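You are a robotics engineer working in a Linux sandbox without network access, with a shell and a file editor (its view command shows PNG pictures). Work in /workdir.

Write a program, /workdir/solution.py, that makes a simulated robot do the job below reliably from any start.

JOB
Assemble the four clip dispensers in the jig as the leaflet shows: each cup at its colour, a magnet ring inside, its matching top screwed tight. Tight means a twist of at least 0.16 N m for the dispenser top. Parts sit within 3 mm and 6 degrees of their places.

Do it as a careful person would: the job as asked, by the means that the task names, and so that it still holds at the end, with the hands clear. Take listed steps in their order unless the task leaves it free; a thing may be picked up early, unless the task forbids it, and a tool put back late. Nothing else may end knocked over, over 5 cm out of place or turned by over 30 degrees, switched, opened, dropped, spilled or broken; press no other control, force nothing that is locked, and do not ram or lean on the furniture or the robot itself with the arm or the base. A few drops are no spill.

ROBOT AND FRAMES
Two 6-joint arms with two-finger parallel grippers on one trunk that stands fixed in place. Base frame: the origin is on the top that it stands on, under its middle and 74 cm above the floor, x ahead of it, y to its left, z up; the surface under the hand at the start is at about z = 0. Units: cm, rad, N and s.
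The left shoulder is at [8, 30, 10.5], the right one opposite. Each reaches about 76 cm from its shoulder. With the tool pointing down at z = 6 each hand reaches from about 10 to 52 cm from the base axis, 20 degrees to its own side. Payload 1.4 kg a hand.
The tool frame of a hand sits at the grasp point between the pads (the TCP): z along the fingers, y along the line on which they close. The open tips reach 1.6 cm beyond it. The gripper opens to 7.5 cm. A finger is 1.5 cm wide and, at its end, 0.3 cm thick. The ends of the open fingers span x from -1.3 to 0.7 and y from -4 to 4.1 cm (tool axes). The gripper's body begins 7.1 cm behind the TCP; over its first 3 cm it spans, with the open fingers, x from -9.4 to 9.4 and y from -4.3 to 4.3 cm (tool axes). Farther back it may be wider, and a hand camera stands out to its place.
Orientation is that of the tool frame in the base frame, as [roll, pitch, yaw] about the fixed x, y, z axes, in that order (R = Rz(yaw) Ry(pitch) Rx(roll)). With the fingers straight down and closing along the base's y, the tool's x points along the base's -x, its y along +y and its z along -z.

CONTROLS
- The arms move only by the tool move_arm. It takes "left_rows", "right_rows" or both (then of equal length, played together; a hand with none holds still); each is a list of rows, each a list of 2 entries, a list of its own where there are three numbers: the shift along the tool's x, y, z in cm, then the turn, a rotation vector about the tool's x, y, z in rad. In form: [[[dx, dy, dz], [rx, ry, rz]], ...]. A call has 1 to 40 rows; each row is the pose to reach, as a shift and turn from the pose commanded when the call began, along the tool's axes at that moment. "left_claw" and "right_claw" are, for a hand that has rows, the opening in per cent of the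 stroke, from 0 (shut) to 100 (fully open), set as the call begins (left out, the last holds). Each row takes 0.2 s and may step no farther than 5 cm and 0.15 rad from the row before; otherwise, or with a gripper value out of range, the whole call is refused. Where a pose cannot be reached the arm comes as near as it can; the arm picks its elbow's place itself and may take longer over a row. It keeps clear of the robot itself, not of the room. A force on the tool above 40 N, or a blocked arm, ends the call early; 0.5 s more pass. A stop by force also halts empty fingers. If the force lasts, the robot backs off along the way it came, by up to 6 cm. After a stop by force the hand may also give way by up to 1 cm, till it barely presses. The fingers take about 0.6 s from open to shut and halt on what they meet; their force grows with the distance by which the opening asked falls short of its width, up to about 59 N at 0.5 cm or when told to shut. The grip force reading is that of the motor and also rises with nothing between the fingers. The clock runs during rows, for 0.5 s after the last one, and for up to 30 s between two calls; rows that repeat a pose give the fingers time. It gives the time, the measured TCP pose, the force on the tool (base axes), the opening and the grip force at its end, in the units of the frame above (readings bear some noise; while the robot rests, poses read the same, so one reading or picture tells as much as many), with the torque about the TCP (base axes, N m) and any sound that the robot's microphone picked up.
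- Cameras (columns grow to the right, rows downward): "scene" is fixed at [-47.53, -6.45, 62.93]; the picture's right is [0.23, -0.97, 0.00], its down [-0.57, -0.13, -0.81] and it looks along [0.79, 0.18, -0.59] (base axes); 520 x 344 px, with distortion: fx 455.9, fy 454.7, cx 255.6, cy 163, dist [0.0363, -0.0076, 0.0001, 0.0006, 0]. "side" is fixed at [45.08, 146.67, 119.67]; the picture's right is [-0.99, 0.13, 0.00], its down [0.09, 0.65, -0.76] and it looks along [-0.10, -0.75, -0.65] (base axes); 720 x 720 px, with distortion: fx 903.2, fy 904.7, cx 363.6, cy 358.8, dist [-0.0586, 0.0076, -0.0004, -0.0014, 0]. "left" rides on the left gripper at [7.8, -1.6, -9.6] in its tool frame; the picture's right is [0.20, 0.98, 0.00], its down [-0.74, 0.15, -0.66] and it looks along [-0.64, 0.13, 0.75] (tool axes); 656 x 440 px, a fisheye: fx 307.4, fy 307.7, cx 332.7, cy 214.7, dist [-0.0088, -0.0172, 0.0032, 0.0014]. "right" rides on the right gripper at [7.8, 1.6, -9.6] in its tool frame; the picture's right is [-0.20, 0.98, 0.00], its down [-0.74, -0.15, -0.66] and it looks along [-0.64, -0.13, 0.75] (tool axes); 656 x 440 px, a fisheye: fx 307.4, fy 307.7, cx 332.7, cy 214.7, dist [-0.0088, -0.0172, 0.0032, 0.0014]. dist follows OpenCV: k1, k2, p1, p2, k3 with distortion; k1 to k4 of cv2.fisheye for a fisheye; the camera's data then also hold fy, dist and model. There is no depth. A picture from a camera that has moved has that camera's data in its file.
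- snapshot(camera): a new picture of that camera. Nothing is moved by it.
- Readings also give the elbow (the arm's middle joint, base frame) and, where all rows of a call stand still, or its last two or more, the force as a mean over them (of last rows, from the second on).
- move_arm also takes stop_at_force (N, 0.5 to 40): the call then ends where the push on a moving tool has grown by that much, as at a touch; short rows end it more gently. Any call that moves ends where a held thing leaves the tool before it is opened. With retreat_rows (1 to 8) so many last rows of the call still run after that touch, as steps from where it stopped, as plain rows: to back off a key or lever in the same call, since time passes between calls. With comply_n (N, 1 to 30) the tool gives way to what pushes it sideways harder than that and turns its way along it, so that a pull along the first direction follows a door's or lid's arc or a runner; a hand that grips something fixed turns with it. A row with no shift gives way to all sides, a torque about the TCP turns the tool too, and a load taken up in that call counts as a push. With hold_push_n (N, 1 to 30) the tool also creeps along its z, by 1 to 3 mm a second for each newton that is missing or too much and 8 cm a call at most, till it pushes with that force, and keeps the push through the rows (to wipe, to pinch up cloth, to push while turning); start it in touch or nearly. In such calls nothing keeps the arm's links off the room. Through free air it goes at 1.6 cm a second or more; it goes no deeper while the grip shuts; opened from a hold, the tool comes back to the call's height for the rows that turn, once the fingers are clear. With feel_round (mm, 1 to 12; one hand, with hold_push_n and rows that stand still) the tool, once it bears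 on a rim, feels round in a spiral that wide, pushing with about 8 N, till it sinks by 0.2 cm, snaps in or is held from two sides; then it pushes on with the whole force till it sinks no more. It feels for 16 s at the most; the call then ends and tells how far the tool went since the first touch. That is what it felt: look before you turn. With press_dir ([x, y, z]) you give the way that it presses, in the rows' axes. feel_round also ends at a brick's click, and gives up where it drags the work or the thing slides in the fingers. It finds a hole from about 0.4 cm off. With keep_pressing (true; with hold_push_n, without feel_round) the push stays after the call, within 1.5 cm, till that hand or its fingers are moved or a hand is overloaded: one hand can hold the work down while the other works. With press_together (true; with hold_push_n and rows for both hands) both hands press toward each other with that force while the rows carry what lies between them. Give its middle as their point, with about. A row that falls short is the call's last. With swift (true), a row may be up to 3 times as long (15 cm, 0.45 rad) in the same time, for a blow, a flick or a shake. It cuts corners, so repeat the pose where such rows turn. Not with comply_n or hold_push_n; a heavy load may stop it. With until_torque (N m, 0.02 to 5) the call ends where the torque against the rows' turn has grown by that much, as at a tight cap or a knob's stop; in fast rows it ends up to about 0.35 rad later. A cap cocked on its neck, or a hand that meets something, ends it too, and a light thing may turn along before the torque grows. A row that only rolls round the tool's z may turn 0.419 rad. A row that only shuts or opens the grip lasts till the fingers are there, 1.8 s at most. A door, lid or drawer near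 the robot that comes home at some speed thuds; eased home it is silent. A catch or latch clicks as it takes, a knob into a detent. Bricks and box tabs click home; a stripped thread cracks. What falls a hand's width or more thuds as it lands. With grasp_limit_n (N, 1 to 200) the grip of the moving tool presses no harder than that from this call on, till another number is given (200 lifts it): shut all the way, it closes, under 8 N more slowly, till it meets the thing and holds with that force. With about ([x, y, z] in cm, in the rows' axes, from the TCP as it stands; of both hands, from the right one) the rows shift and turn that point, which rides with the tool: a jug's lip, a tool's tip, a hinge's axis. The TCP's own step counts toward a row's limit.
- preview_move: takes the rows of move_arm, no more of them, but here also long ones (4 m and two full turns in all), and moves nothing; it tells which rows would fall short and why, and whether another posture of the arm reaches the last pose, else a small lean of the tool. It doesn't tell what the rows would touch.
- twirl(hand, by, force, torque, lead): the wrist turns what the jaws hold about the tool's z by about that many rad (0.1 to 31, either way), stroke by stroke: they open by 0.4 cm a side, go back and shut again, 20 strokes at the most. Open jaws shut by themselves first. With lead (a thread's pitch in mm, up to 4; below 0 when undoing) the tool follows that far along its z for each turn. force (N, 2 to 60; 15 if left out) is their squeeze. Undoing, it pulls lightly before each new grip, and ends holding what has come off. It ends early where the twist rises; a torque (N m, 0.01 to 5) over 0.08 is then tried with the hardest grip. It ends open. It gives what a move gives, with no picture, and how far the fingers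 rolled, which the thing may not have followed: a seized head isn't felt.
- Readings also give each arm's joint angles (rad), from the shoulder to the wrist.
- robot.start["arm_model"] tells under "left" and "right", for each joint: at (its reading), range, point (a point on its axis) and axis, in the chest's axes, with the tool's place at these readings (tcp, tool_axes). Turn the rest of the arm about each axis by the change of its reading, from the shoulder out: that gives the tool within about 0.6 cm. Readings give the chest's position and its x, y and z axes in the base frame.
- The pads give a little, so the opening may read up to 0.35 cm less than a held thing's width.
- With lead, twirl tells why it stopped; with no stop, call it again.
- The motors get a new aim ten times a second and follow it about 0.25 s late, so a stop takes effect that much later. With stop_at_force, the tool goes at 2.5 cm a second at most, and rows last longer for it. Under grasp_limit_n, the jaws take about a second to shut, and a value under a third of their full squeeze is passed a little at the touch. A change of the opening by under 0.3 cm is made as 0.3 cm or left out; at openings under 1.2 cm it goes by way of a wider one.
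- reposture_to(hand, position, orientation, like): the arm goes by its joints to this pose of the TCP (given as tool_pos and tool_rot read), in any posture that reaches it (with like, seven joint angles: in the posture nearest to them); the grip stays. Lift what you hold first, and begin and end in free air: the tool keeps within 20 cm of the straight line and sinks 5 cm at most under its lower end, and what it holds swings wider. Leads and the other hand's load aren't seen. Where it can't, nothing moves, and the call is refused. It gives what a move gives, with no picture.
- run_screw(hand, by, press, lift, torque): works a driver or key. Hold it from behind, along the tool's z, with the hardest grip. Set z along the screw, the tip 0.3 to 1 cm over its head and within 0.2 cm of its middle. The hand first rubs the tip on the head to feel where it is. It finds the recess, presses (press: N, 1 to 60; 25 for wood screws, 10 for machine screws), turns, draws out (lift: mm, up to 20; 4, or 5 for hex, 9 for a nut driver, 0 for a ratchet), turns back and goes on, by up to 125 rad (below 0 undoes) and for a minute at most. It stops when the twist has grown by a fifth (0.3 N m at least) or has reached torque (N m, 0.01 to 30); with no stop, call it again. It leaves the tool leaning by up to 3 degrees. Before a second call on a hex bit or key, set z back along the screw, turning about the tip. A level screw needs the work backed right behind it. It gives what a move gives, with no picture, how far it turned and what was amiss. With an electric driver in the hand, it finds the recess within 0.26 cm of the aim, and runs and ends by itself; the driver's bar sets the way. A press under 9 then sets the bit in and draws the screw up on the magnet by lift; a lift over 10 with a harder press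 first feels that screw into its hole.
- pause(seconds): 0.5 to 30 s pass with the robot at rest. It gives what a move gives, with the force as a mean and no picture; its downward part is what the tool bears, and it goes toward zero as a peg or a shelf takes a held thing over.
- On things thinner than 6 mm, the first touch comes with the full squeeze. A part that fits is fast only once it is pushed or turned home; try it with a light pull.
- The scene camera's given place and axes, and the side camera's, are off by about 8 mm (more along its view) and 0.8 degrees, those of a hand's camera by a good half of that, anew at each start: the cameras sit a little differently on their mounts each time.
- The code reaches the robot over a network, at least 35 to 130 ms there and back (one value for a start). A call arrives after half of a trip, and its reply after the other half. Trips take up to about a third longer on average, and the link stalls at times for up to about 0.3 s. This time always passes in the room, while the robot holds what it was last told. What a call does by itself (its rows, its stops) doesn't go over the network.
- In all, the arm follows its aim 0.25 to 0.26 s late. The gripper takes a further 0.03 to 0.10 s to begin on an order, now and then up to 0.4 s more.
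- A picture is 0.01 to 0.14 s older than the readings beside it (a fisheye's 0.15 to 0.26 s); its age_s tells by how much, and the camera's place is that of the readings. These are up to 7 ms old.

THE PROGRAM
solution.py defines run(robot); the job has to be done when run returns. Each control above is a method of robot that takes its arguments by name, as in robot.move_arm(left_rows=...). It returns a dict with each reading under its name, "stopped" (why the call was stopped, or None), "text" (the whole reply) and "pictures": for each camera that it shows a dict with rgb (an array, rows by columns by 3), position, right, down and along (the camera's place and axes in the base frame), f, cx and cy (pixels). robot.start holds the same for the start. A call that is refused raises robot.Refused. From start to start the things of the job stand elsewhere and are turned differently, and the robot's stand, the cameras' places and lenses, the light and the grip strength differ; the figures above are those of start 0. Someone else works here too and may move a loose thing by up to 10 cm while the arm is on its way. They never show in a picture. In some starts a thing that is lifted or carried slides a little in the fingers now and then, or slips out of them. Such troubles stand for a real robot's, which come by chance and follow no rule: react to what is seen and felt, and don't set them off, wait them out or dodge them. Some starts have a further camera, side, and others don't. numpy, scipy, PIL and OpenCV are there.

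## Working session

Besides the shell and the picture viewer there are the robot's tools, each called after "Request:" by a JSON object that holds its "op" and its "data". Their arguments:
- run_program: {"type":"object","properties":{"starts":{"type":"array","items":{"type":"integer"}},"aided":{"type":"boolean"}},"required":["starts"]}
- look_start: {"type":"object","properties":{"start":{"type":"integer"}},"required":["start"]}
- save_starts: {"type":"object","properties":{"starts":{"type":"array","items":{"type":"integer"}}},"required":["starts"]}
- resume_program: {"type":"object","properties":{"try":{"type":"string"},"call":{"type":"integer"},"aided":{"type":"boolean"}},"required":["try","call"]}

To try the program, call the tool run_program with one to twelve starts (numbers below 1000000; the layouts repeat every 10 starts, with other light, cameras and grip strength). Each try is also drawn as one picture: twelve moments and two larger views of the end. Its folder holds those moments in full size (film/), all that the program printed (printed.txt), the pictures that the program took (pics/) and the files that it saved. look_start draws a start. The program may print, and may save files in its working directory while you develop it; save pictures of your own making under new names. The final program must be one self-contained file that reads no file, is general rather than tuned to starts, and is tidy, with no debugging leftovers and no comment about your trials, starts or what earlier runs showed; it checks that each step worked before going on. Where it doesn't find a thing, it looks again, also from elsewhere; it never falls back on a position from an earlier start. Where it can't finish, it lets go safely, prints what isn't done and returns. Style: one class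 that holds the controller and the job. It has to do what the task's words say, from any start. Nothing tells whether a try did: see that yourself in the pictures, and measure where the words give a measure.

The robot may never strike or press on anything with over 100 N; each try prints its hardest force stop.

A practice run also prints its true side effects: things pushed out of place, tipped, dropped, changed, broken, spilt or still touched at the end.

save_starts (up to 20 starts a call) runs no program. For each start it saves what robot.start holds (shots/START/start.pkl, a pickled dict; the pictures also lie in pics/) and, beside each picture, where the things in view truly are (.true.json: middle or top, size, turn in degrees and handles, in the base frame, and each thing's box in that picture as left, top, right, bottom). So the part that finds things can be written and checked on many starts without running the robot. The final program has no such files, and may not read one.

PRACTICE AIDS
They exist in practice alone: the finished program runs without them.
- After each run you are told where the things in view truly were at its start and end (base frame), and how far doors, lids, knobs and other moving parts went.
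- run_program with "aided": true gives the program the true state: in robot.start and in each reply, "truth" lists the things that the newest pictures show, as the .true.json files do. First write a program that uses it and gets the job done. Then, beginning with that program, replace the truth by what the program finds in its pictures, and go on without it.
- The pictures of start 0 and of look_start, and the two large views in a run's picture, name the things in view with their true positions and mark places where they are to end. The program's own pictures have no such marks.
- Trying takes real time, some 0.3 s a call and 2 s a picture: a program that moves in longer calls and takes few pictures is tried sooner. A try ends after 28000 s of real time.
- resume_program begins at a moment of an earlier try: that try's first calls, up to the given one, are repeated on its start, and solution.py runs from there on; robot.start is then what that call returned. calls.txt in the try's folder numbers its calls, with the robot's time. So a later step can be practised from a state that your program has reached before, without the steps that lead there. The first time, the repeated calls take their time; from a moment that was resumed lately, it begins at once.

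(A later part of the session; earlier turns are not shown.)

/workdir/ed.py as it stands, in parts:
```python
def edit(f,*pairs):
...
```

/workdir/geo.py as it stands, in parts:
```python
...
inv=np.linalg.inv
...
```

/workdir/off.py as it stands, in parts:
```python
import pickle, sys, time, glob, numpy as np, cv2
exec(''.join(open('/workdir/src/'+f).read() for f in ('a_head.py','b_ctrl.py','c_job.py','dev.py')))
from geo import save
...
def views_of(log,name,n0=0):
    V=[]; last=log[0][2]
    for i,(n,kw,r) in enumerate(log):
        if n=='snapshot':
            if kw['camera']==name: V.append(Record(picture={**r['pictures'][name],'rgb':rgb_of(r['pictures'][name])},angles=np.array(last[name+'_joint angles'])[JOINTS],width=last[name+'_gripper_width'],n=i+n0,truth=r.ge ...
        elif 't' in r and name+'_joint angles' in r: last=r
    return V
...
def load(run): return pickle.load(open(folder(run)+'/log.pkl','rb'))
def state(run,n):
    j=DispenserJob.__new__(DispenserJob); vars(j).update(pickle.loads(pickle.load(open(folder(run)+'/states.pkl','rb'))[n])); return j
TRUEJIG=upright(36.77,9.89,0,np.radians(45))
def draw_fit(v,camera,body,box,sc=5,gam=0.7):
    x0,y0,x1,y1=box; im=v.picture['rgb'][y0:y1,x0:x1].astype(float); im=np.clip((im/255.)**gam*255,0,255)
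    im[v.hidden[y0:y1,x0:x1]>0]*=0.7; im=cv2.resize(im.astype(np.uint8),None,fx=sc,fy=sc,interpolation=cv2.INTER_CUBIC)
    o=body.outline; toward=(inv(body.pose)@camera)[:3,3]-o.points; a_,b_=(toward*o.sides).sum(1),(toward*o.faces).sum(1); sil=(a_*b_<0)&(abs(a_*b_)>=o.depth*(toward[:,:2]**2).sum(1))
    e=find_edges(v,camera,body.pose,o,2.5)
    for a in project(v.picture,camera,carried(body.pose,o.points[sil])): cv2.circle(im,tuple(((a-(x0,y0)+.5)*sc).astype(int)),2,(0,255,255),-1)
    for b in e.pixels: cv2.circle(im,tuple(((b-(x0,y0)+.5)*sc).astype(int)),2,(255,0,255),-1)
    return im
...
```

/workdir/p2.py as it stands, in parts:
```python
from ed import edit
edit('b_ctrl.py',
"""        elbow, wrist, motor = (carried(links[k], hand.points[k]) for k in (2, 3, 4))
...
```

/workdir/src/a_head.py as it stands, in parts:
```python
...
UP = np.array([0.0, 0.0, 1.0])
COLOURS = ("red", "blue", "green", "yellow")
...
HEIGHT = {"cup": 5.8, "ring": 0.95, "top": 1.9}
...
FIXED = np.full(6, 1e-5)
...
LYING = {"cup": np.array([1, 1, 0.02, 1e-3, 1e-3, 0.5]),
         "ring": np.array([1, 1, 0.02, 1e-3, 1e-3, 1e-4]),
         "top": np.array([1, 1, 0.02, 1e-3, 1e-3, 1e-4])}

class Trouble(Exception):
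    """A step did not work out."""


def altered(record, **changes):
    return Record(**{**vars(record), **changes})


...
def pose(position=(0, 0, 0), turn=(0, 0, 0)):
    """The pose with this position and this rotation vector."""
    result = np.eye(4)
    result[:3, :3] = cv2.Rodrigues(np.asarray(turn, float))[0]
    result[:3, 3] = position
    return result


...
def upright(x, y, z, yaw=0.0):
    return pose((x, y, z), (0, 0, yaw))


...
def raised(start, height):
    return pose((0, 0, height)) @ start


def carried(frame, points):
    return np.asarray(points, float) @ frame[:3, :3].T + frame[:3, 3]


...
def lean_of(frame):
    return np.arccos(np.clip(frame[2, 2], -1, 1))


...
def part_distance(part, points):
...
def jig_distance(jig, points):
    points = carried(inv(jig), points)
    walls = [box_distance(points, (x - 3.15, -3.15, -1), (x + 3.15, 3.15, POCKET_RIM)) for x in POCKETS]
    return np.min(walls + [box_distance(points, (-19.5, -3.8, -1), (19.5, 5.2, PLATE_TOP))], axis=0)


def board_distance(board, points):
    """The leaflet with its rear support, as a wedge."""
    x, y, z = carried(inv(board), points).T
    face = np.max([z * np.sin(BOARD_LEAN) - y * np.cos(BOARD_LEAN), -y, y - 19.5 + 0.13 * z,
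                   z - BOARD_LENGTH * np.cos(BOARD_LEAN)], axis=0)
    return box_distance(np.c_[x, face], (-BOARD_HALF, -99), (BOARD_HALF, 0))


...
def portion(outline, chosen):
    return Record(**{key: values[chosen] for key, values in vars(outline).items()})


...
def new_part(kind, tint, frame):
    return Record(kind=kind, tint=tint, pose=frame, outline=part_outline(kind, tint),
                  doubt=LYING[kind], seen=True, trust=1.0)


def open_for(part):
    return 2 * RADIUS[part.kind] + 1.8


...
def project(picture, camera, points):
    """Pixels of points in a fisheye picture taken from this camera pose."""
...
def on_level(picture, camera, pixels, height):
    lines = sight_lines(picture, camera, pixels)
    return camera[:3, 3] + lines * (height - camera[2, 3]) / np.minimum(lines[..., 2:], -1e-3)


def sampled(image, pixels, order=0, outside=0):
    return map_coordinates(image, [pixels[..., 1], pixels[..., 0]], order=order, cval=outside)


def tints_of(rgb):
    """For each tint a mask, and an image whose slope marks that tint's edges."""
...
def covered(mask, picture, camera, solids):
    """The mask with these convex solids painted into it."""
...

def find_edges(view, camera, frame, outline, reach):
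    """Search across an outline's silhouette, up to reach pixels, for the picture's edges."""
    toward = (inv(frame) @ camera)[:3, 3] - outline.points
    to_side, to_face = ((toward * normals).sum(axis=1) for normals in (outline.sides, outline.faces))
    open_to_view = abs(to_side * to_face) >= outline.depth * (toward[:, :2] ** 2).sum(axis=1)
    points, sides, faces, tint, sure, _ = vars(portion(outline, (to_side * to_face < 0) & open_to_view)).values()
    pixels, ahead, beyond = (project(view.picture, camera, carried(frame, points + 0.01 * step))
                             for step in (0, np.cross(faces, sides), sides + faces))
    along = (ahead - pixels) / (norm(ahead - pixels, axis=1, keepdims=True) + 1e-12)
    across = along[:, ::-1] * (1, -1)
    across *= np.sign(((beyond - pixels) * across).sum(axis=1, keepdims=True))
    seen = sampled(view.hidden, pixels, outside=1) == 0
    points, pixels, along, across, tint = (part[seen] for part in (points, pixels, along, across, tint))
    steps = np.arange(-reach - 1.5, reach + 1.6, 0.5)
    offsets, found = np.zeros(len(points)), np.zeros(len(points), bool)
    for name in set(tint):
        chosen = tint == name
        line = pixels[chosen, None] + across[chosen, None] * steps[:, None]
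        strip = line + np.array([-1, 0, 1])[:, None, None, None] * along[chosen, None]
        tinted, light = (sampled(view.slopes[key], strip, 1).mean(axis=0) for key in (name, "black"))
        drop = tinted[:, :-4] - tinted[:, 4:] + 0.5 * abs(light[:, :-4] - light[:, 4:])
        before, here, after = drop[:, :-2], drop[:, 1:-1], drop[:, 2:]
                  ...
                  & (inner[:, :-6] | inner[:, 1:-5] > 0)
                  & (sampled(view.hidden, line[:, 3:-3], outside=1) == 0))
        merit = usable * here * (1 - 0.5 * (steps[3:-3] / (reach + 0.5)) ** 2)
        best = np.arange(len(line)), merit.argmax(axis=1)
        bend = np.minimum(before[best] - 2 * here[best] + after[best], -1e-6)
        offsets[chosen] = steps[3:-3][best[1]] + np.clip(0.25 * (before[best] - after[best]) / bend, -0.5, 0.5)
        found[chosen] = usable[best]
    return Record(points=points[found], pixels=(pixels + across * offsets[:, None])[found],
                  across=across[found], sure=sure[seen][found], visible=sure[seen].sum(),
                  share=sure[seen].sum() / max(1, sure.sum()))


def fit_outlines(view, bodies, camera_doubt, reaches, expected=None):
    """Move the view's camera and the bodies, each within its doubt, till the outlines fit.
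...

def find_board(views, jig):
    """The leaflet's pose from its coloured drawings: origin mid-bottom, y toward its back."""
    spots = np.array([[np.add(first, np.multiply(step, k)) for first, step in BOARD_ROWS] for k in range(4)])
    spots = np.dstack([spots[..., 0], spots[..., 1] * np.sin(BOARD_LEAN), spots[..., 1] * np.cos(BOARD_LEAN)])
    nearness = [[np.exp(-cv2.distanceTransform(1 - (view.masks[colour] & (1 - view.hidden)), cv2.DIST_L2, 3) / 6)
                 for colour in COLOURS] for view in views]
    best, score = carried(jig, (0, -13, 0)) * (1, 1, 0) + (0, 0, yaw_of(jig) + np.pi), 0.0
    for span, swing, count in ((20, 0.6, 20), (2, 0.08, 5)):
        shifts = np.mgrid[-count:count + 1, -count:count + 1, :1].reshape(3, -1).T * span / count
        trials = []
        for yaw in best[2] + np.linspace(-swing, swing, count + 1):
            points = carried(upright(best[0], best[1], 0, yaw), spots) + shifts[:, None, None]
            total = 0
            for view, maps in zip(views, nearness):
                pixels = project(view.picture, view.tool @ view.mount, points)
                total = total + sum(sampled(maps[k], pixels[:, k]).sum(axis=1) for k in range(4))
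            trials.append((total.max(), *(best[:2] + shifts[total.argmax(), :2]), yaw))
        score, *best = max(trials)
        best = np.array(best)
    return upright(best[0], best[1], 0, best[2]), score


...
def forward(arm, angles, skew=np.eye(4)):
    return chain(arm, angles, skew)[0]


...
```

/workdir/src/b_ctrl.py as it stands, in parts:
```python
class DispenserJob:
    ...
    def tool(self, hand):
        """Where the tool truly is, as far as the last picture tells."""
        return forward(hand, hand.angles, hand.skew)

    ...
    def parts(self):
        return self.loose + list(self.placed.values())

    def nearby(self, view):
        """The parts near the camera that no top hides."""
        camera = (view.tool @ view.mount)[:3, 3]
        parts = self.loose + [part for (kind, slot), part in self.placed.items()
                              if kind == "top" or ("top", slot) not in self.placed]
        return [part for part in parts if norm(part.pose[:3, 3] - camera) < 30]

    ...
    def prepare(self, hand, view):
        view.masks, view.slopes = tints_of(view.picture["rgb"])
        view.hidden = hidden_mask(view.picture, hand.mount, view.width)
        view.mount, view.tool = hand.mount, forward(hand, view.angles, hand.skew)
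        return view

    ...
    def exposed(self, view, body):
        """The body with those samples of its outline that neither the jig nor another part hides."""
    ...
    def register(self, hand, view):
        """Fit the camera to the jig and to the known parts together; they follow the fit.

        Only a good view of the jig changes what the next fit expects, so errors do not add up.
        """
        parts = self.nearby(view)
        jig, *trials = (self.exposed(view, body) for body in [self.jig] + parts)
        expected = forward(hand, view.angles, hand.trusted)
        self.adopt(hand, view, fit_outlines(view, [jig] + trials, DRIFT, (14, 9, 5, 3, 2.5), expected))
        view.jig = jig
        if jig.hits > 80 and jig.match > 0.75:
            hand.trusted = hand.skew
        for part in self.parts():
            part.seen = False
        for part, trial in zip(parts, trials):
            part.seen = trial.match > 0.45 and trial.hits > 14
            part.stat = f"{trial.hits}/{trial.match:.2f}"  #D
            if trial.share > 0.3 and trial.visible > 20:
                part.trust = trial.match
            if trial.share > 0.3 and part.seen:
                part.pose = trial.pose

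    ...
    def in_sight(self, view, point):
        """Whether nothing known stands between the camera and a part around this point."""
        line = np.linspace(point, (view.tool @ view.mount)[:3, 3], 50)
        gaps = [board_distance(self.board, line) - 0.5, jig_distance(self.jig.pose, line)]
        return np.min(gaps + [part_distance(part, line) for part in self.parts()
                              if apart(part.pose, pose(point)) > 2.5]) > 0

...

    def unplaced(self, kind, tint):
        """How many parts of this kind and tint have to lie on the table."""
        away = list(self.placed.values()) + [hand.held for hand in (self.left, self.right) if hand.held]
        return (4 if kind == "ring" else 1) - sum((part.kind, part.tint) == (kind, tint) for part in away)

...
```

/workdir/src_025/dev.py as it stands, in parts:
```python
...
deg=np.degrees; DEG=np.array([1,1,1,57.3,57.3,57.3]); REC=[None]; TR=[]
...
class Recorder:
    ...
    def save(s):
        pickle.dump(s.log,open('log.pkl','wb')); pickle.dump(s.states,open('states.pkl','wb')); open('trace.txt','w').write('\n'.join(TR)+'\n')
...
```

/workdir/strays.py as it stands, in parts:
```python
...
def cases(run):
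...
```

View /workdir/v/a.png

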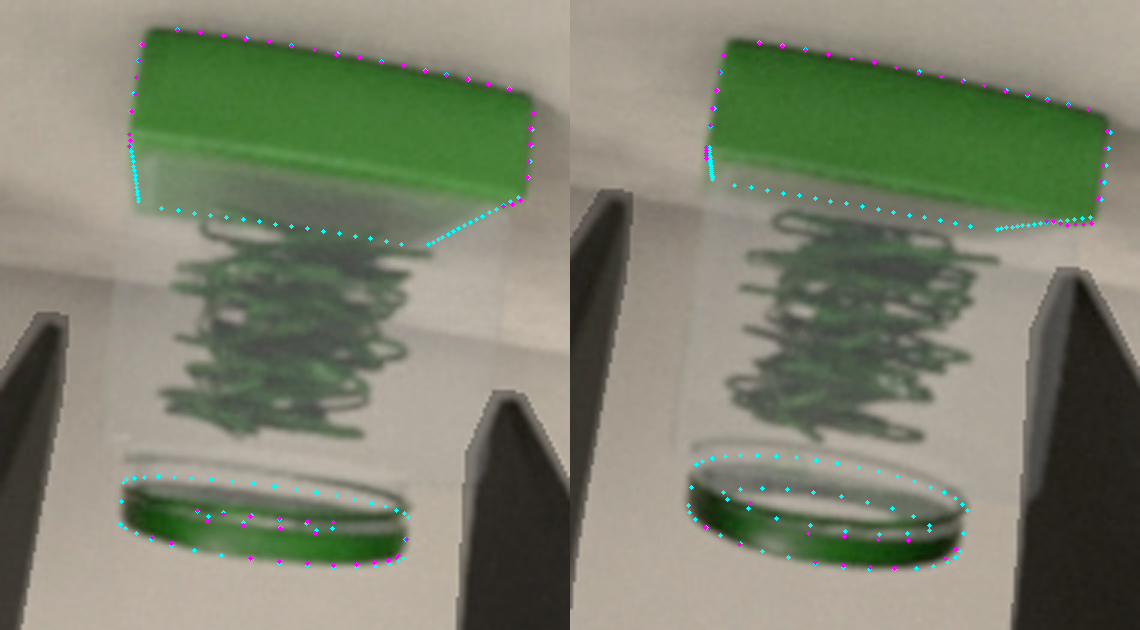

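```bash
cd /workdir && PYTHONPATH=. python3 - <<'EOF'
from ed import edit
edit('b_ctrl.py',"part.seen = trial.match > 0.45 and trial.hits > 14","part.seen = trial.hits > np.clip(0.45 * trial.visible, 14, 30)")
EOF
for x in "122 279 292" "130 414 428"; do set -- $x; ./tr.sh 025_start$1 $2 $3 140 | grep "via\|travel\|TROUBLE\| new\|OVER\|SET"; done; cat drops.py | head -30; python3 drops.py 024 | cut -c1-150 | awk '{print}' | head -70
```

```text
283 OVER top blue 35.00
283  via 29.49 21.42 2.80
283 travel left [29.17 21.41  4.77] 21 short -0.53 zmax 4.86
285 TROUBLE the left arm was stopped: stopped in row 21 (left hand): the held thing left the tool; the commanded pose is now the measured on
290   new top blue [26.48 19.77] 0.00 66 0.99 []
290 travel left [ 17.62 -13.01   6.99] 43 short -1.66 zmax 8.74
414 OVER top red 35.00
414  via 13.99 11.64 2.80
414 travel left [13.83 11.86  4.86] 20 short -0.48 zmax 5.50
416  via 35.90 27.58 2.80
416 travel left [35.64 27.55  4.86] 18 short -0.85 zmax 5.41
418 travel left [46.28 19.68 11.36] 25 short -0.20 zmax 12.73
420 TROUBLE the left arm was stopped: stopped in row 10 (left hand): the held thing left the tool; the commanded pose is now the measured on
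423   new top red [35.55 27.67] -0.00 61 0.90 []
423 travel left [34.69 27.74  7.  ] 10 short -1.66 zmax 12.45
import sys,glob,re,pickle,numpy as np
c,s=np.cos(np.pi/4),np.sin(np.pi/4)
def jig(p): d=np.array(p[:2])-(36.77,9.89); return np.array([c*d[0]+s*d[1],-s*d[0]+c*d[1]])
NAME={'cup':'dispenser cup','ring':'magnet ring','top':'dispenser top'}
def events(run):
  for f in sorted(glob.glob(f'/workdir/runs/{run}_*/trace.txt')):
    T=open(f).read().split('\n'); L=pickle.load(open(f.replace('trace.txt','log.pkl'),'rb'))
    D=[(i,l) for i,l in enumerate(T) if ' DROP ' in l]
    for k,(i,l) in enumerate(D):
        m=re.match(r'(\d+) DROP (\w+) (\w+) \[(.*?)\] jig \[(.*?)\] left (\S+) of (\S+)',l)
        n=int(m[1]); kind=m[2]; p=np.array(m[4].split(),float); pj=np.array(m[5].split(),float)
        j=D[k+1][0] if k+1<len(D) else len(T)
        end=int(T[j-1].split()[0]) if T[j-1][:1].isdigit() else len(L)
        lost=any(' LOST ' in x for x in T[i:j]); tro=sum(' TROUBLE ' in x for x in T[i:j])-1
        before=[]
        for name,kw,d in L[:n+1]:
            before+=[t['centre'] for t in d.get('truth',[]) if NAME[kind] in t['name']]
        before=np.array(before); land=None
        for q,(name,kw,d) in enumerate(L[n+3:min(end,n+40)]):
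            if name!='snapshot': continue
            new=[t for t in d.get('truth',[]) if NAME[kind] in t['name'] and np.linalg.norm(before-t['centre'],axis=1).min()>0.25]
            if new: land=min(new,key=lambda t:np.linalg.norm(np.array(t['centre'][:2])-p[:2])); break
        yield dict(dir=f.split('/')[-2],n=n,end=end,kind=kind,tint=m[3],pj=pj,land=land,lost=lost,tro=tro,left=float(m[6]),of=float(m[7]),L=L)
if __name__=='__main__':
  E=list(events(sys.argv[1]))
  for kind in NAME:
    for e in sorted([e for e in E if e['kind']==kind],key=lambda e:e['pj'][1]):
        t=e['land']
        print(e['dir'][-3:],e['n'],kind,'at %.0f,%.1f,%.1f'%tuple(e['pj']),'->', 'none' if t is None else '%.0f,%.1f z%.1f t%d'%(*jig(t['centre']),t['centre'][2],t['tilt']),'LOST' if e['lost'] else '',e['tro'] or '')
110 29 cup at 9,-3.4,4.8 -> 11,-16.2 z3.3 t137  
115 29 cup at 18,-1.4,4.5 -> 23,0.8 z2.9 t180  
119 29 cup at 12,2.3,4.0 -> 13,2.2 z5.0 t0  
113 97 cup at 17,2.7,4.9 -> 17,2.4 z5.0 t7 LOST 2
113 29 cup at -13,5.0,4.0 -> -14,13.9 z2.3 t92  
112 29 cup at -13,6.3,4.0 -> -13,16.2 z2.3 t92  
115 83 cup at 9,7.3,3.9 -> 12,13.7 z2.8 t92 LOST 2
117 246 cup at 2,7.6,4.0 -> 1,9.6 z2.9 t0  
114 186 cup at -5,8.3,4.0 -> -5,7.9 z2.9 t0  
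112 85 cup at 23,8.3,5.0 -> 23,8.2 z2.9 t0  
111 66 cup at 8,8.7,4.0 -> 9,7.9 z2.9 t0  
112 139 cup at 0,9.7,3.5 -> 1,8.7 z2.9 t0 LOST 1
111 29 cup at 16,10.1,5.0 -> 16,10.1 z2.9 t0  
110 83 cup at 7,10.8,3.8 -> 6,12.4 z2.9 t0  
114 130 cup at 4,11.7,3.4 -> 4,11.5 z3.9 t3  
119 126 cup at 20,13.1,3.0 -> 27,8.7 z2.3 t92 LOST 2
117 29 cup at 18,13.9,2.8 -> 18,13.9 z2.9 t0  
117 165 cup at 9,14.1,3.5 -> 8,15.1 z3.7 t15  
110 143 cup at 9,14.3,3.3 -> 9,14.2 z3.9 t1 LOST 1
117 81 cup at 9,14.8,3.7 -> 9,16.4 z3.6 t18  2
111 117 cup at 17,15.7,2.8 -> 17,15.5 z2.9 t0  
114 29 cup at 11,16.9,4.8 -> 11,17.0 z2.9 t0  
119 70 cup at 14,17.2,2.8 -> 14,17.0 z2.9 t0  
111 175 cup at 13,18.7,3.0 -> 13,18.4 z3.0 t0  
114 66 cup at 19,22.7,2.7 -> 19,22.8 z2.9 t0  2
114 254 ring at 4,0.7,8.9 -> 4,0.6 z7.1 t14 LOST 9
113 250 ring at 4,1.5,8.9 -> 3,9.3 z1.2 t31  1
113 334 ring at -5,2.0,8.8 -> -5,8.5 z1.1 t26  
112 328 ring at -5,2.0,8.8 -> 1,33.9 z0.5 t180 LOST 9
117 323 ring at 4,2.7,8.9 -> -0,33.6 z0.5 t180  
112 290 ring at 3,3.2,8.9 -> -28,25.3 z1.6 t90  
111 303 ring at -5,6.5,8.8 -> -5,6.3 z1.0 t159 LOST 7
115 231 ring at 2,7.1,9.0 -> none  
111 248 ring at 2,7.2,8.9 -> 2,7.1 z0.5 t0  
111 211 ring at 9,7.6,8.9 -> 9,7.7 z0.5 t0  
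115 290 ring at -8,8.6,7.9 -> none  
110 303 ring at -9,8.7,8.2 -> -9,8.8 z0.5 t0  
119 273 ring at -5,9.2,8.8 -> -5,9.3 z0.5 t0  
119 307 ring at -9,9.2,6.5 -> -9,9.3 z0.5 t0  
114 367 ring at 1,9.8,7.0 -> 0,9.9 z0.5 t0  
117 284 ring at 7,10.1,8.9 -> 8,10.0 z0.5 t0  
110 269 ring at 1,10.3,5.3 -> 1,10.4 z0.5 t0  
117 361 ring at 3,10.4,5.0 -> 3,10.5 z0.5 t0 LOST 11
114 401 ring at 3,10.9,3.4 -> -14,0.2 z9.3 t1  
114 220 ring at 3,10.9,5.0 -> 3,10.9 z0.5 t0  
110 233 ring at 7,11.0,8.8 -> 7,11.1 z0.5 t0  
119 235 ring at 1,12.0,2.9 -> 2,12.0 z0.5 t0  
112 226 ring at 6,12.1,8.8 -> 6,12.0 z0.5 t0  2
117 478 top at -6,-7.8,10.7 -> -5,-8.4 z1.0 t0  
114 523 top at 7,-3.0,10.6 -> 14,-12.7 z1.0 t180 LOST 7
110 435 top at -25,-1.3,10.8 -> -25,-0.8 z1.0 t0  
117 522 top at -5,-0.4,10.9 -> -10,0.5 z3.3 t110 LOST 1
111 464 top at -17,1.0,10.8 -> -32,0.6 z1.0 t180 LOST 4
112 378 top at -1,1.2,10.9 -> -2,10.5 z1.0 t180 LOST 8
114 438 top at -13,2.1,9.3 -> -11,18.0 z1.0 t180  1
115 372 top at 3,2.7,9.4 -> none  
111 425 top at -20,8.2,10.7 -> -20,9.8 z1.0 t0  
110 340 top at -7,8.6,6.2 -> -7,8.3 z1.0 t0  
113 374 top at -8,8.7,8.4 -> -10,7.9 z1.0 t0  
114 590 top at -12,8.8,8.6 -> -13,9.5 z2.4 t90 LOST 1
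113 414 top at -10,8.9,10.8 -> -9,9.2 z1.0 t0  
115 328 top at -1,9.6,8.7 -> none  
110 377 top at -14,9.8,8.1 -> -15,10.2 z1.0 t0  
117 437 top at -18,10.1,4.1 -> -19,8.7 z1.0 t0  
119 420 top at 5,11.6,9.2 -> 4,9.6 z1.0 t0  1
119 509 top at -17,11.7,10.8 -> -19,11.7 z1.0 t0  
119 344 top at -25,12.9,7.0 -> -25,13.6 z1.0 t0  1
```

```bash
cd /workdir && cat > p3.py <<'EOF'
from ed import edit
edit('a_head.py',
('def find_edges(view', '    steps = np.arange(-reach - 1.5'),
'''def silhouette(view, camera, frame, outline):
    """The samples of an outline that bound it in the picture, with their pixels and directions."""
    toward = (inv(frame) @ camera)[:3, 3] - outline.points
    to_side, to_face = ((toward * normals).sum(axis=1) for normals in (outline.sides, outline.faces))
    open_to_view = abs(to_side * to_face) >= outline.depth * (toward[:, :2] ** 2).sum(axis=1)
    rim = portion(outline, (to_side * to_face < 0) & open_to_view)
    pixels, ahead, beyond = (project(view.picture, camera, carried(frame, rim.points + 0.01 * step))
                             for step in (0, np.cross(rim.faces, rim.sides), rim.sides + rim.faces))
    along = (ahead - pixels) / (norm(ahead - pixels, axis=1, keepdims=True) + 1e-12)
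    across = along[:, ::-1] * (1, -1)
    across *= np.sign(((beyond - pixels) * across).sum(axis=1, keepdims=True))
    return altered(rim, pixels=pixels, along=along, across=across)


def find_edges(view, camera, frame, outline, reach):
    """Search across an outline's silhouette, up to reach pixels, for the picture's edges."""
    whole = silhouette(view, camera, frame, outline)
    rim = portion(whole, sampled(view.hidden, whole.pixels, outside=1) == 0)
    points, pixels, along, across, tint = rim.points, rim.pixels, rim.along, rim.across, rim.tint
''',
"""sure=sure[seen][found], visible=sure[seen].sum(),
                  share=sure[seen].sum() / max(1, sure.sum()))""",
"""sure=rim.sure[found], visible=rim.sure.sum(),
                  share=rim.sure.sum() / max(1, whole.sure.sum()))""",
'''def find_board(views, jig):''',
'''def fallen_candidates(view, kind, tint, pixel):
    """The part in those poses, however tilted or propped up, that best explain a patch at this pixel."""
    camera, part = view.tool @ view.mount, new_part(kind, tint, np.eye(4))
    patch = np.pad(cv2.GaussianBlur(view.masks[tint].astype(np.float32), (0, 0), 1.5), 300)
    middle, options = HEIGHT[kind] / 2 * UP, []
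    for lean, floor in product(FALLEN_LEANS[kind], FALLEN_FLOORS[kind]):
        trials = []
        for heading in np.arange(24 if kind == "cup" or lean % np.pi else 1) * np.pi / 12:
            frame = resting(part, upright(0, 0, floor, heading) @ pose(turn=(0, lean, 0)))
            centre = carried(frame, middle)
            frame[:3, 3] += on_level(view.picture, camera, pixel, centre[2]) - centre
            rim = silhouette(view, camera, frame, portion(part.outline, part.outline.sure))
            span = 0.2 * np.ptp(rim.pixels, axis=0).max() * (2 if kind == "cup" else 1)
            shifts = np.mgrid[-span:span:2.5, -span:span:2.5].reshape(2, -1, 1).transpose(1, 2, 0)
            inner, outer = (np.clip(rim.pixels + shifts + side * rim.across + 300.5, 0, np.flip(patch.shape) - 1)
                            .astype(int) for side in (-2, 2))
            scores = (patch[inner[..., 1], inner[..., 0]] - patch[outer[..., 1], outer[..., 0]]).mean(axis=1)
            there = on_level(view.picture, camera, [pixel, pixel + shifts[scores.argmax(), 0]], centre[2])
            trials.append((scores.max(), pose(there[1] - there[0]) @ frame))
        score, frame = max(trials, key=lambda trial: trial[0])
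        propped = floor > 0 or lean % (np.pi / 2) > 0
        options.append(altered(part, pose=frame, score=score, propped=propped,
                               doubt=PROPPED if propped else LYING["cup"]))
    return [option for option in options if option.score > 0.2]


def find_board(views, jig):''',
'''def open_for(part):''',
'''def resting(part, frame):
    """The frame raised so that the part's lowest point, not its origin, is at its height."""
    corners = part.outline.points
    return raised(frame, -min(0, (corners @ frame[2, :3]).min()))


def open_for(part):''',
'''

class Trouble(''',
'''PROPPED = np.array([0.7, 0.7, 0.7, 0.25, 0.25, 0.25])

# A part that has fallen is looked for with these leans, on supports of these heights.
FALLEN_LEANS = {"cup": np.pi * np.array([0, 0.15, 0.35, 0.5, 0.75, 1]),
                "ring": np.pi * np.array([0, 0.15, 0.32, 0.5]),
                "top": np.pi * np.array([0, 0.15, 0.32, 0.5, 0.68, 0.85, 1])}
FALLEN_FLOORS = {"cup": (0, 1.5), "ring": (0, 1.5, 6), "top": (0, 1.5, 6)}


class Trouble(''')
EOF
PYTHONPATH=. python3 p3.py; sed -i 's/def resting(part, frame)/def grounded(part, frame)/; s/frame = resting(part,/frame = grounded(part,/' src/a_head.py; sed -n '/^LYING/,/^class Trouble/p' src/a_head.py
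cat > t62.py <<'EOF'
# cache registered views of the odd cases
from off import *
C=pickle.load(open('v/cases.pkl','rb')); out=[]; logs={}
for ci,c in enumerate(C):
    r=c[0][0]
    if r not in logs: logs={r:{v.n:v for v in views_of(load(r),'left')}}
    V=logs[r]; sel=[]
    for r,n,s,k,t in c:
        j=state(r,s); h=j.left; h.held=None; h.skew=h.trusted; cam=forward(h,V[n].angles,h.trusted)@h.mount; P=carried(j.jig.pose@inv(TRUEJIG),t['centre']); px=project(V[n].picture,cam,P)
        if norm(P-cam[:3,3])<30 and 60<px[0]<600 and 30<px[1]<300: sel.append((norm(P-cam[:3,3]),n,j,P,k,t))
    sel.sort(key=lambda x:x[0]); last=-9
    for d,n,j,P,k,t in sel:
        if d-last<0.5: continue
        last=d; v=j.prepare(j.left,altered(V[n])); px=project(v.picture,v.tool@v.mount,P)
        if sampled(v.hidden,px[None])[0]: continue
        j.loose=[p for p in j.loose if not (p.kind==k and norm(p.pose[:2,3]-P[:2])<3)]; j.register(j.left,v)
        pp=project(v.picture,v.tool@v.mount,P+np.mgrid[-2:2.1:.4,-2:2.1:.4,-1:1.1:.5].reshape(3,-1).T)
        others=[p.tint for p in j.parts() if p.kind==k]
        tint='black' if k=='ring' else max(COLOURS,key=lambda c:sampled(v.masks[c],pp).sum())
        v.masks=v.slopes=v.jig=None
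        out.append(dict(ci=ci,run=r,n=n,j=j,v=v,P=P,k=k,t=t,tint=tint,d=d))
        if sum(o['ci']==ci for o in out)>=4: break
pickle.dump(out,open('v/odd.pkl','wb')); print(len(out),len({o['ci'] for o in out}))
EOF
python3 t62.py
```

```text
LYING = {"cup": np.array([1, 1, 0.02, 1e-3, 1e-3, 0.5]),
         "ring": np.array([1, 1, 0.02, 1e-3, 1e-3, 1e-4]),
         "top": np.array([1, 1, 0.02, 1e-3, 1e-3, 1e-4])}
PROPPED = np.array([0.7, 0.7, 0.7, 0.25, 0.25, 0.25])

# A part that has fallen is looked for with these leans, on supports of these heights.
FALLEN_LEANS = {"cup": np.pi * np.array([0, 0.15, 0.35, 0.5, 0.75, 1]),
                "ring": np.pi * np.array([0, 0.15, 0.32, 0.5]),
                "top": np.pi * np.array([0, 0.15, 0.32, 0.5, 0.68, 0.85, 1])}
FALLEN_FLOORS = {"cup": (0, 1.5), "ring": (0, 1.5, 6), "top": (0, 1.5, 6)}


class Trouble(Exception):
37 11
```

```bash
cd /workdir && cat > p4.py <<'EOF'
from ed import edit
edit('b_ctrl.py',
'''    def unplaced(self, kind, tint):''',
'''    def support_gap(self, part):
        """How far a part is from resting on the table, the jig or another part; below 0 if sunk into them."""
        points = carried(part.pose, part.outline.points)
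        return np.min([points[:, 2], jig_distance(self.jig.pose, points), board_distance(self.board, points)]
                      + [part_distance(other, points) for other in self.parts() if not alike(other, part)])

    def detect_fallen(self, view, kind, tint):
        """Parts of this kind and tint in whatever pose a fall has left them."""
        camera = view.tool @ view.mount
        known = [carried(part.pose, part.outline.points) for part in self.nearby(view)
                 if part.tint == tint and (part.kind != kind or part in self.placed.values())]
        free = view.masks[tint] & (1 - covered(view.hidden, view.picture, camera, known))
        stats, centres = (values[1:] for values in cv2.connectedComponentsWithStats(free)[2:])
        found = []
        for pixel in centres[stats[:, cv2.CC_STAT_AREA] > 250]:
            for part in fallen_candidates(view, kind, tint, pixel):
                trial = self.exposed(view, part)
                fit_outlines(view, [trial], FIXED, (6, 4, 2.5, 2.5))
                part = altered(trial, outline=part.outline, trust=trial.match, doubt=0.3 * part.doubt)
                part.gap = self.support_gap(part)  #D
                if (part.match > 0.65 and part.share > 0.5 and part.hits > 25 and abs(self.support_gap(part)) < 0.7
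                        and self.in_sight(view, middle_of(part))):
                    found.append(part)
        return found

    def unplaced(self, kind, tint):''')
edit('a_head.py',
'''def grounded(part, frame):''',
'''def middle_of(part):
    return carried(part.pose, HEIGHT[part.kind] / 2 * UP)


def alike(one, other):
    """Whether two records tell of the same part."""
    return (one.kind, one.tint) == (other.kind, other.tint) and norm(middle_of(one) - middle_of(other)) < 2.5


def grounded(part, frame):''')
EOF
PYTHONPATH=. python3 p4.py; sed -i 's/part.kind != kind or part in self.placed.values())/part.kind != kind or (kind == "ring" and not any(part is other for other in self.loose)))/' src/b_ctrl.py
cat > t63.py <<'EOF'
from off import *
O=pickle.load(open('v/odd.pkl','rb')); ims=[]
for o in O:
    j,v=o['j'],o['v']; v.masks,v.slopes=tints_of(v.picture['rgb']); t0=time.time()
    j.placed={k:p for k,p in j.placed.items() if not(p.kind==o['k'] and norm(p.pose[:2,3]-o['P'][:2])<2)}
    F=j.detect_fallen(v,o['k'],o['tint']); dt=time.time()-t0
    F.sort(key=lambda p:-p.hits*p.match*(0.85 if p.propped else 1))
    near=[p for p in F if norm(middle_of(p)-o['P'])<4]; far=[p for p in F if norm(middle_of(p)-o['P'])>=4 and not any(alike(p,q) for q in j.loose)]
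    f=lambda p:f"{p.hits}/{p.match:.2f} L{deg(lean_of(p.pose)):.0f}{'p' if p.propped else ''} g{p.gap:.1f} e{norm(middle_of(p)-o['P']):.1f}"
    print(o['ci'],o['n'],o['k'],f"t{o['t']['tilt']} d{o['d']:.0f} {dt:.1f}s",' | '.join(f(p) for p in near[:3]),'FAR '+f(far[0]) if far else '')
    cam=v.tool@v.mount; c=np.clip(project(v.picture,cam,o['P']).astype(int),60,(595,379))
    im=draw_fit(v,cam,near[0] if near else new_part('ring','black',upright(0,0,-99)),(c[0]-60,c[1]-60,c[0]+60,c[1]+60),2); cv2.putText(im,f"{o['ci']}/{o['n']}",(2,14),0,.5,(255,255,255),1); ims.append(cv2.resize(im,(160,160),interpolation=cv2.INTER_AREA))
while len(ims)%8: ims.append(ims[0]*0)
save('v/a.png',np.vstack([np.hstack(ims[i:i+8]) for i in range(0,len(ims),8)]))
EOF
python3 t63.py
```

```text
0 206 cup t137 d28 0.5s  
1 354 ring t159 d24 0.6s  FAR 35/0.67 L1p g-0.6 e8.6
1 376 ring t159 d25 0.5s 44/0.81 L19p g0.6 e0.7 | 44/0.80 L57p g-0.2 e0.5 
1 374 ring t159 d26 0.4s  
1 542 ring t159 d26 0.6s  
4 519 cup t92 d20 1.6s  
4 515 cup t92 d22 1.9s  
4 460 cup t92 d22 2.5s 55/0.69 L90 g0.0 e0.1 | 54/0.68 L90 g0.0 e0.1 | 56/0.70 L91p g0.2 e0.1 
4 555 cup t92 d26 1.5s  
6 487 top t180 d25 0.9s 48/0.71 L0 g0.0 e0.1 
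6 460 top t180 d28 1.0s 64/0.94 L177p g0.2 e0.2 | 62/0.91 L178p g0.4 e0.5 | 48/0.71 L0 g0.0 e0.2 
6 555 top t180 d30 1.0s 57/0.85 L180 g-0.0 e0.2 | 62/0.91 L179p g0.6 e0.5 | 50/0.74 L0 g0.0 e0.2 
7 203 cup t92 d22 1.6s  
7 207 cup t92 d24 1.4s  
7 195 cup t92 d25 1.6s  
7 199 cup t92 d29 0.0s  
8 178 cup t92 d24 2.4s 66/0.79 L90 g0.0 e0.1 | 67/0.80 L93p g0.3 e0.2 | 67/0.80 L93p g0.3 e0.2 
8 213 cup t92 d27 2.3s 77/0.76 L90 g-0.0 e0.0 | 76/0.75 L93p g0.2 e0.1 | 75/0.74 L93p g0.2 e0.0 
9 531 ring t8 d18 0.4s  
9 535 ring t8 d19 0.5s 36/0.67 L8p g-0.6 e0.3 
9 533 ring t8 d19 1.1s 38/0.84 L8p g-0.5 e0.1 | 37/0.84 L8p g-0.4 e0.0 FAR 32/0.73 L3p g-0.6 e18.1
9 626 ring t8 d23 0.4s 42/0.82 L8p g-0.4 e0.1 
10 560 top t180 d24 1.0s 60/0.88 L179p g-0.3 e0.1 | 56/0.84 L180p g-0.0 e0.4 | 55/0.82 L179p g-0.1 e0.3 
10 564 top t180 d25 1.5s 63/0.94 L180 g-0.4 e0.2 | 64/0.96 L179p g-0.1 e0.5 | 62/0.93 L179p g-0.2 e0.3 
10 635 top t180 d26 1.0s 60/0.90 L180 g-0.5 e0.2 | 50/0.74 L0 g-0.4 e0.1 
10 639 top t180 d28 0.7s 39/0.76 L180 g-0.4 e0.4 | 35/0.67 L0 g-0.4 e0.4 
12 608 top t90 d22 1.0s 49/0.98 L90 g-0.0 e0.2 
12 602 top t90 d23 1.0s 48/0.72 L90 g-0.0 e0.1 
12 600 top t90 d24 1.1s 51/0.77 L90 g-0.0 e0.1 | 54/0.81 L131p g0.0 e0.3 | 53/0.79 L89p g0.2 e0.1 
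12 610 top t90 d25 0.6s 42/0.68 L90 g-0.0 e0.1 
13 534 top t110 d22 0.9s 35/0.80 L119p g-0.3 e0.4 | 29/0.83 L120p g-0.4 e0.6 
13 530 top t110 d24 1.1s  
13 532 top t110 d26 1.1s 32/0.70 L108p g-0.0 e0.7 
13 542 top t110 d27 1.2s  
15 177 cup t92 d22 2.2s 75/0.77 L90 g0.0 e0.1 | 74/0.76 L90 g0.0 e0.1 | 60/0.76 L93p g0.5 e0.4 
15 181 cup t92 d26 0.7s 84/0.82 L90 g0.0 e0.1 | 86/0.84 L91p g0.1 e0.1 
15 191 cup t92 d28 2.3s 73/0.91 L90 g-0.0 e0.1 | 73/0.91 L90 g-0.0 e0.1 | 73/0.91 L91p g0.0 e0.1 
```

View /workdir/v/a.png

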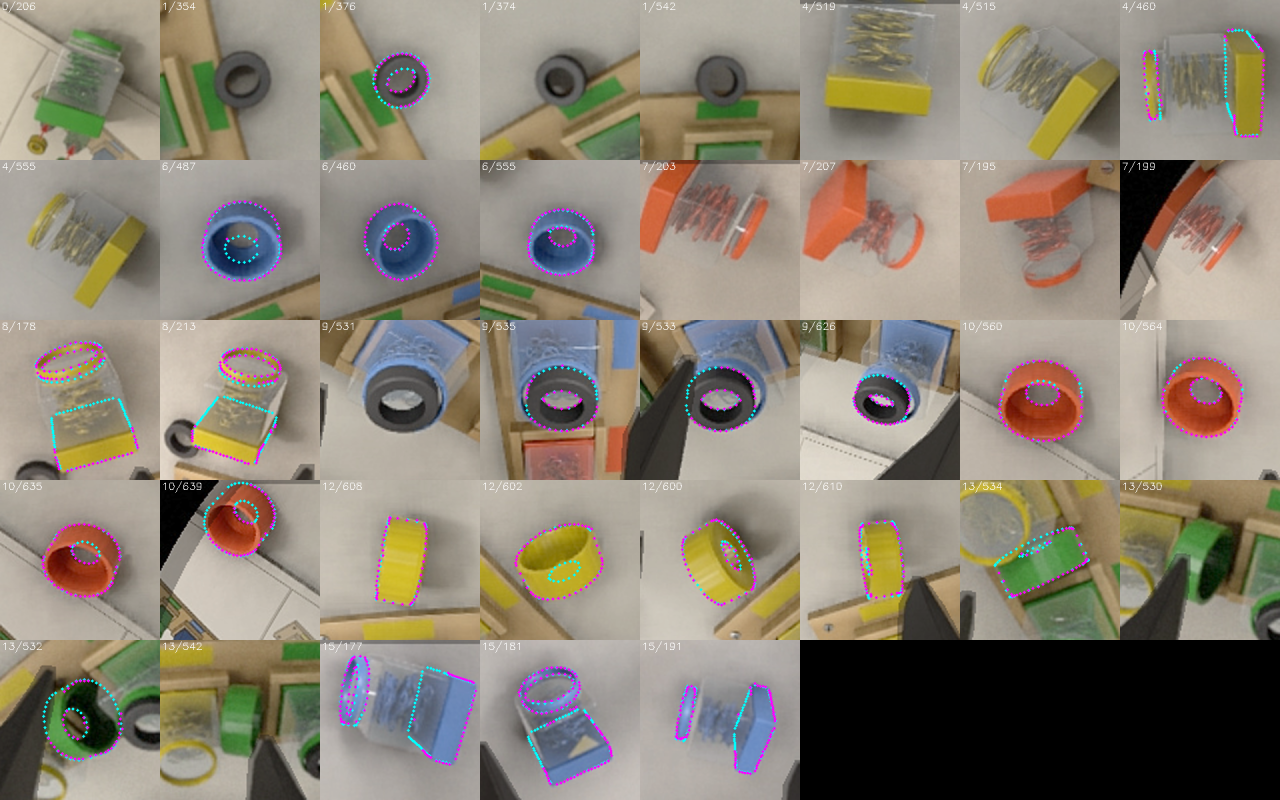

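```bash
cd /workdir && cat > t64.py <<'EOF'
from off import *
O=pickle.load(open('v/odd.pkl','rb')); ims=[]
for o in O:
    if (o['ci'],o['n']) not in eval(sys.argv[1]): continue
    j,v=o['j'],o['v']; v.masks,v.slopes=tints_of(v.picture['rgb']); cam=v.tool@v.mount; px=project(v.picture,cam,o['P'])
    free=v.masks[o['tint']]&(1-v.hidden); _,lab,st,ce=cv2.connectedComponentsWithStats(free)
    T=[]
    for i in range(1,len(st)):
        if st[i,4]>100 and norm(ce[i]-px)<60:
            for p in fallen_candidates(v,o['k'],o['tint'],ce[i]):
                t=j.exposed(v,p); fit_outlines(v,[t],FIXED,(6,4,2.5,2.5)); t.area=st[i,4]; T.append(t)
    T.sort(key=lambda p:-p.hits*p.match)
    f=lambda p:f"a{p.area} s{p.score:.2f} {p.hits}/{p.match:.2f} L{deg(lean_of(p.pose)):.0f}{'p' if p.propped else ''} g{j.support_gap(p):.1f} e{norm(middle_of(p)-o['P']):.1f}"
    print(o['ci'],o['n'],' | '.join(f(p) for p in T[:3]))
    c=np.clip(px.astype(int),65,(590,374)); box=(c[0]-65,c[1]-65,c[0]+65,c[1]+65)
    im=draw_fit(v,cam,T[0] if T else new_part('ring','black',upright(0,0,-99)),box,2); m=cv2.resize(v.masks[o['tint']][box[1]:box[3],box[0]:box[2]]*255,(260,260))
    ims.append(np.vstack([im,np.dstack([m]*3)[::2,::2].repeat(2,1)]))
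while len(ims)%5: ims.append(ims[0]*0)
save('v/a.png',np.vstack([np.hstack(ims[i:i+5]) for i in range(0,len(ims),5)]))
EOF
python3 t64.py "[(0,206),(1,354),(1,374),(1,542),(4,515),(4,555),(7,207),(7,195),(6,487),(9,531)]"
```

```text
0 206 a216 s0.28 36/0.38 L146p g-0.4 e0.5 | a216 s0.25 30/0.38 L132p g1.7 e4.0 | a913 s0.30 30/0.25 L155p g-0.5 e0.6
1 354 a1504 s0.43 34/0.61 L9p g0.4 e0.5 | a1504 s0.52 33/0.60 L19p g-0.1 e0.3 | a1504 s0.52 33/0.60 L19p g0.6 e1.4
1 374 a1289 s0.45 32/0.58 L25p g-0.2 e0.2 | a1289 s0.49 30/0.55 L15p g1.2 e1.9 | a1289 s0.41 29/0.54 L7p g0.7 e1.0
1 542 a1169 s0.55 36/0.62 L22p g-0.3 e0.3 | a1169 s0.47 34/0.61 L11p g0.4 e0.6 | a1169 s0.55 31/0.55 L52p g-0.0 e0.7
4 515 a173 s0.31 40/0.40 L90 g-0.0 e0.2 | a1930 s0.29 38/0.42 L88p g0.1 e4.5 | a1930 s0.35 30/0.31 L90 g0.0 e0.1
4 555 a185 s0.35 60/0.64 L90 g-0.0 e0.0 | a1323 s0.44 58/0.62 L90 g-0.0 e0.0 | a1323 s0.23 32/0.34 L76p g0.1 e1.0
6 487 a2450 s0.54 65/0.96 L179p g0.8 e0.8 | a2450 s0.66 63/0.93 L180p g0.8 e0.8 | a2450 s0.45 61/0.91 L178p g1.3 e1.5
7 207 a202 s0.47 41/0.56 L69p g-0.5 e2.0 | a2266 s0.29 37/0.37 L90 g-0.0 e1.8 | a2266 s0.23 34/0.38 L25p g-0.2 e3.2
7 195 a1991 s0.28 24/0.30 L72p g0.3 e1.2 | a1991 s0.24 25/0.29 L32p g-0.0 e3.4 | a1991 s0.21 21/0.26 L31p g0.3 e3.2
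9 531 a1733 s0.65 31/0.58 L7p g-0.5 e0.2 | a1733 s0.51 30/0.57 L8p g-0.4 e0.0 | a1733 s0.39 30/0.57 L77p g-1.3 e0.2
```

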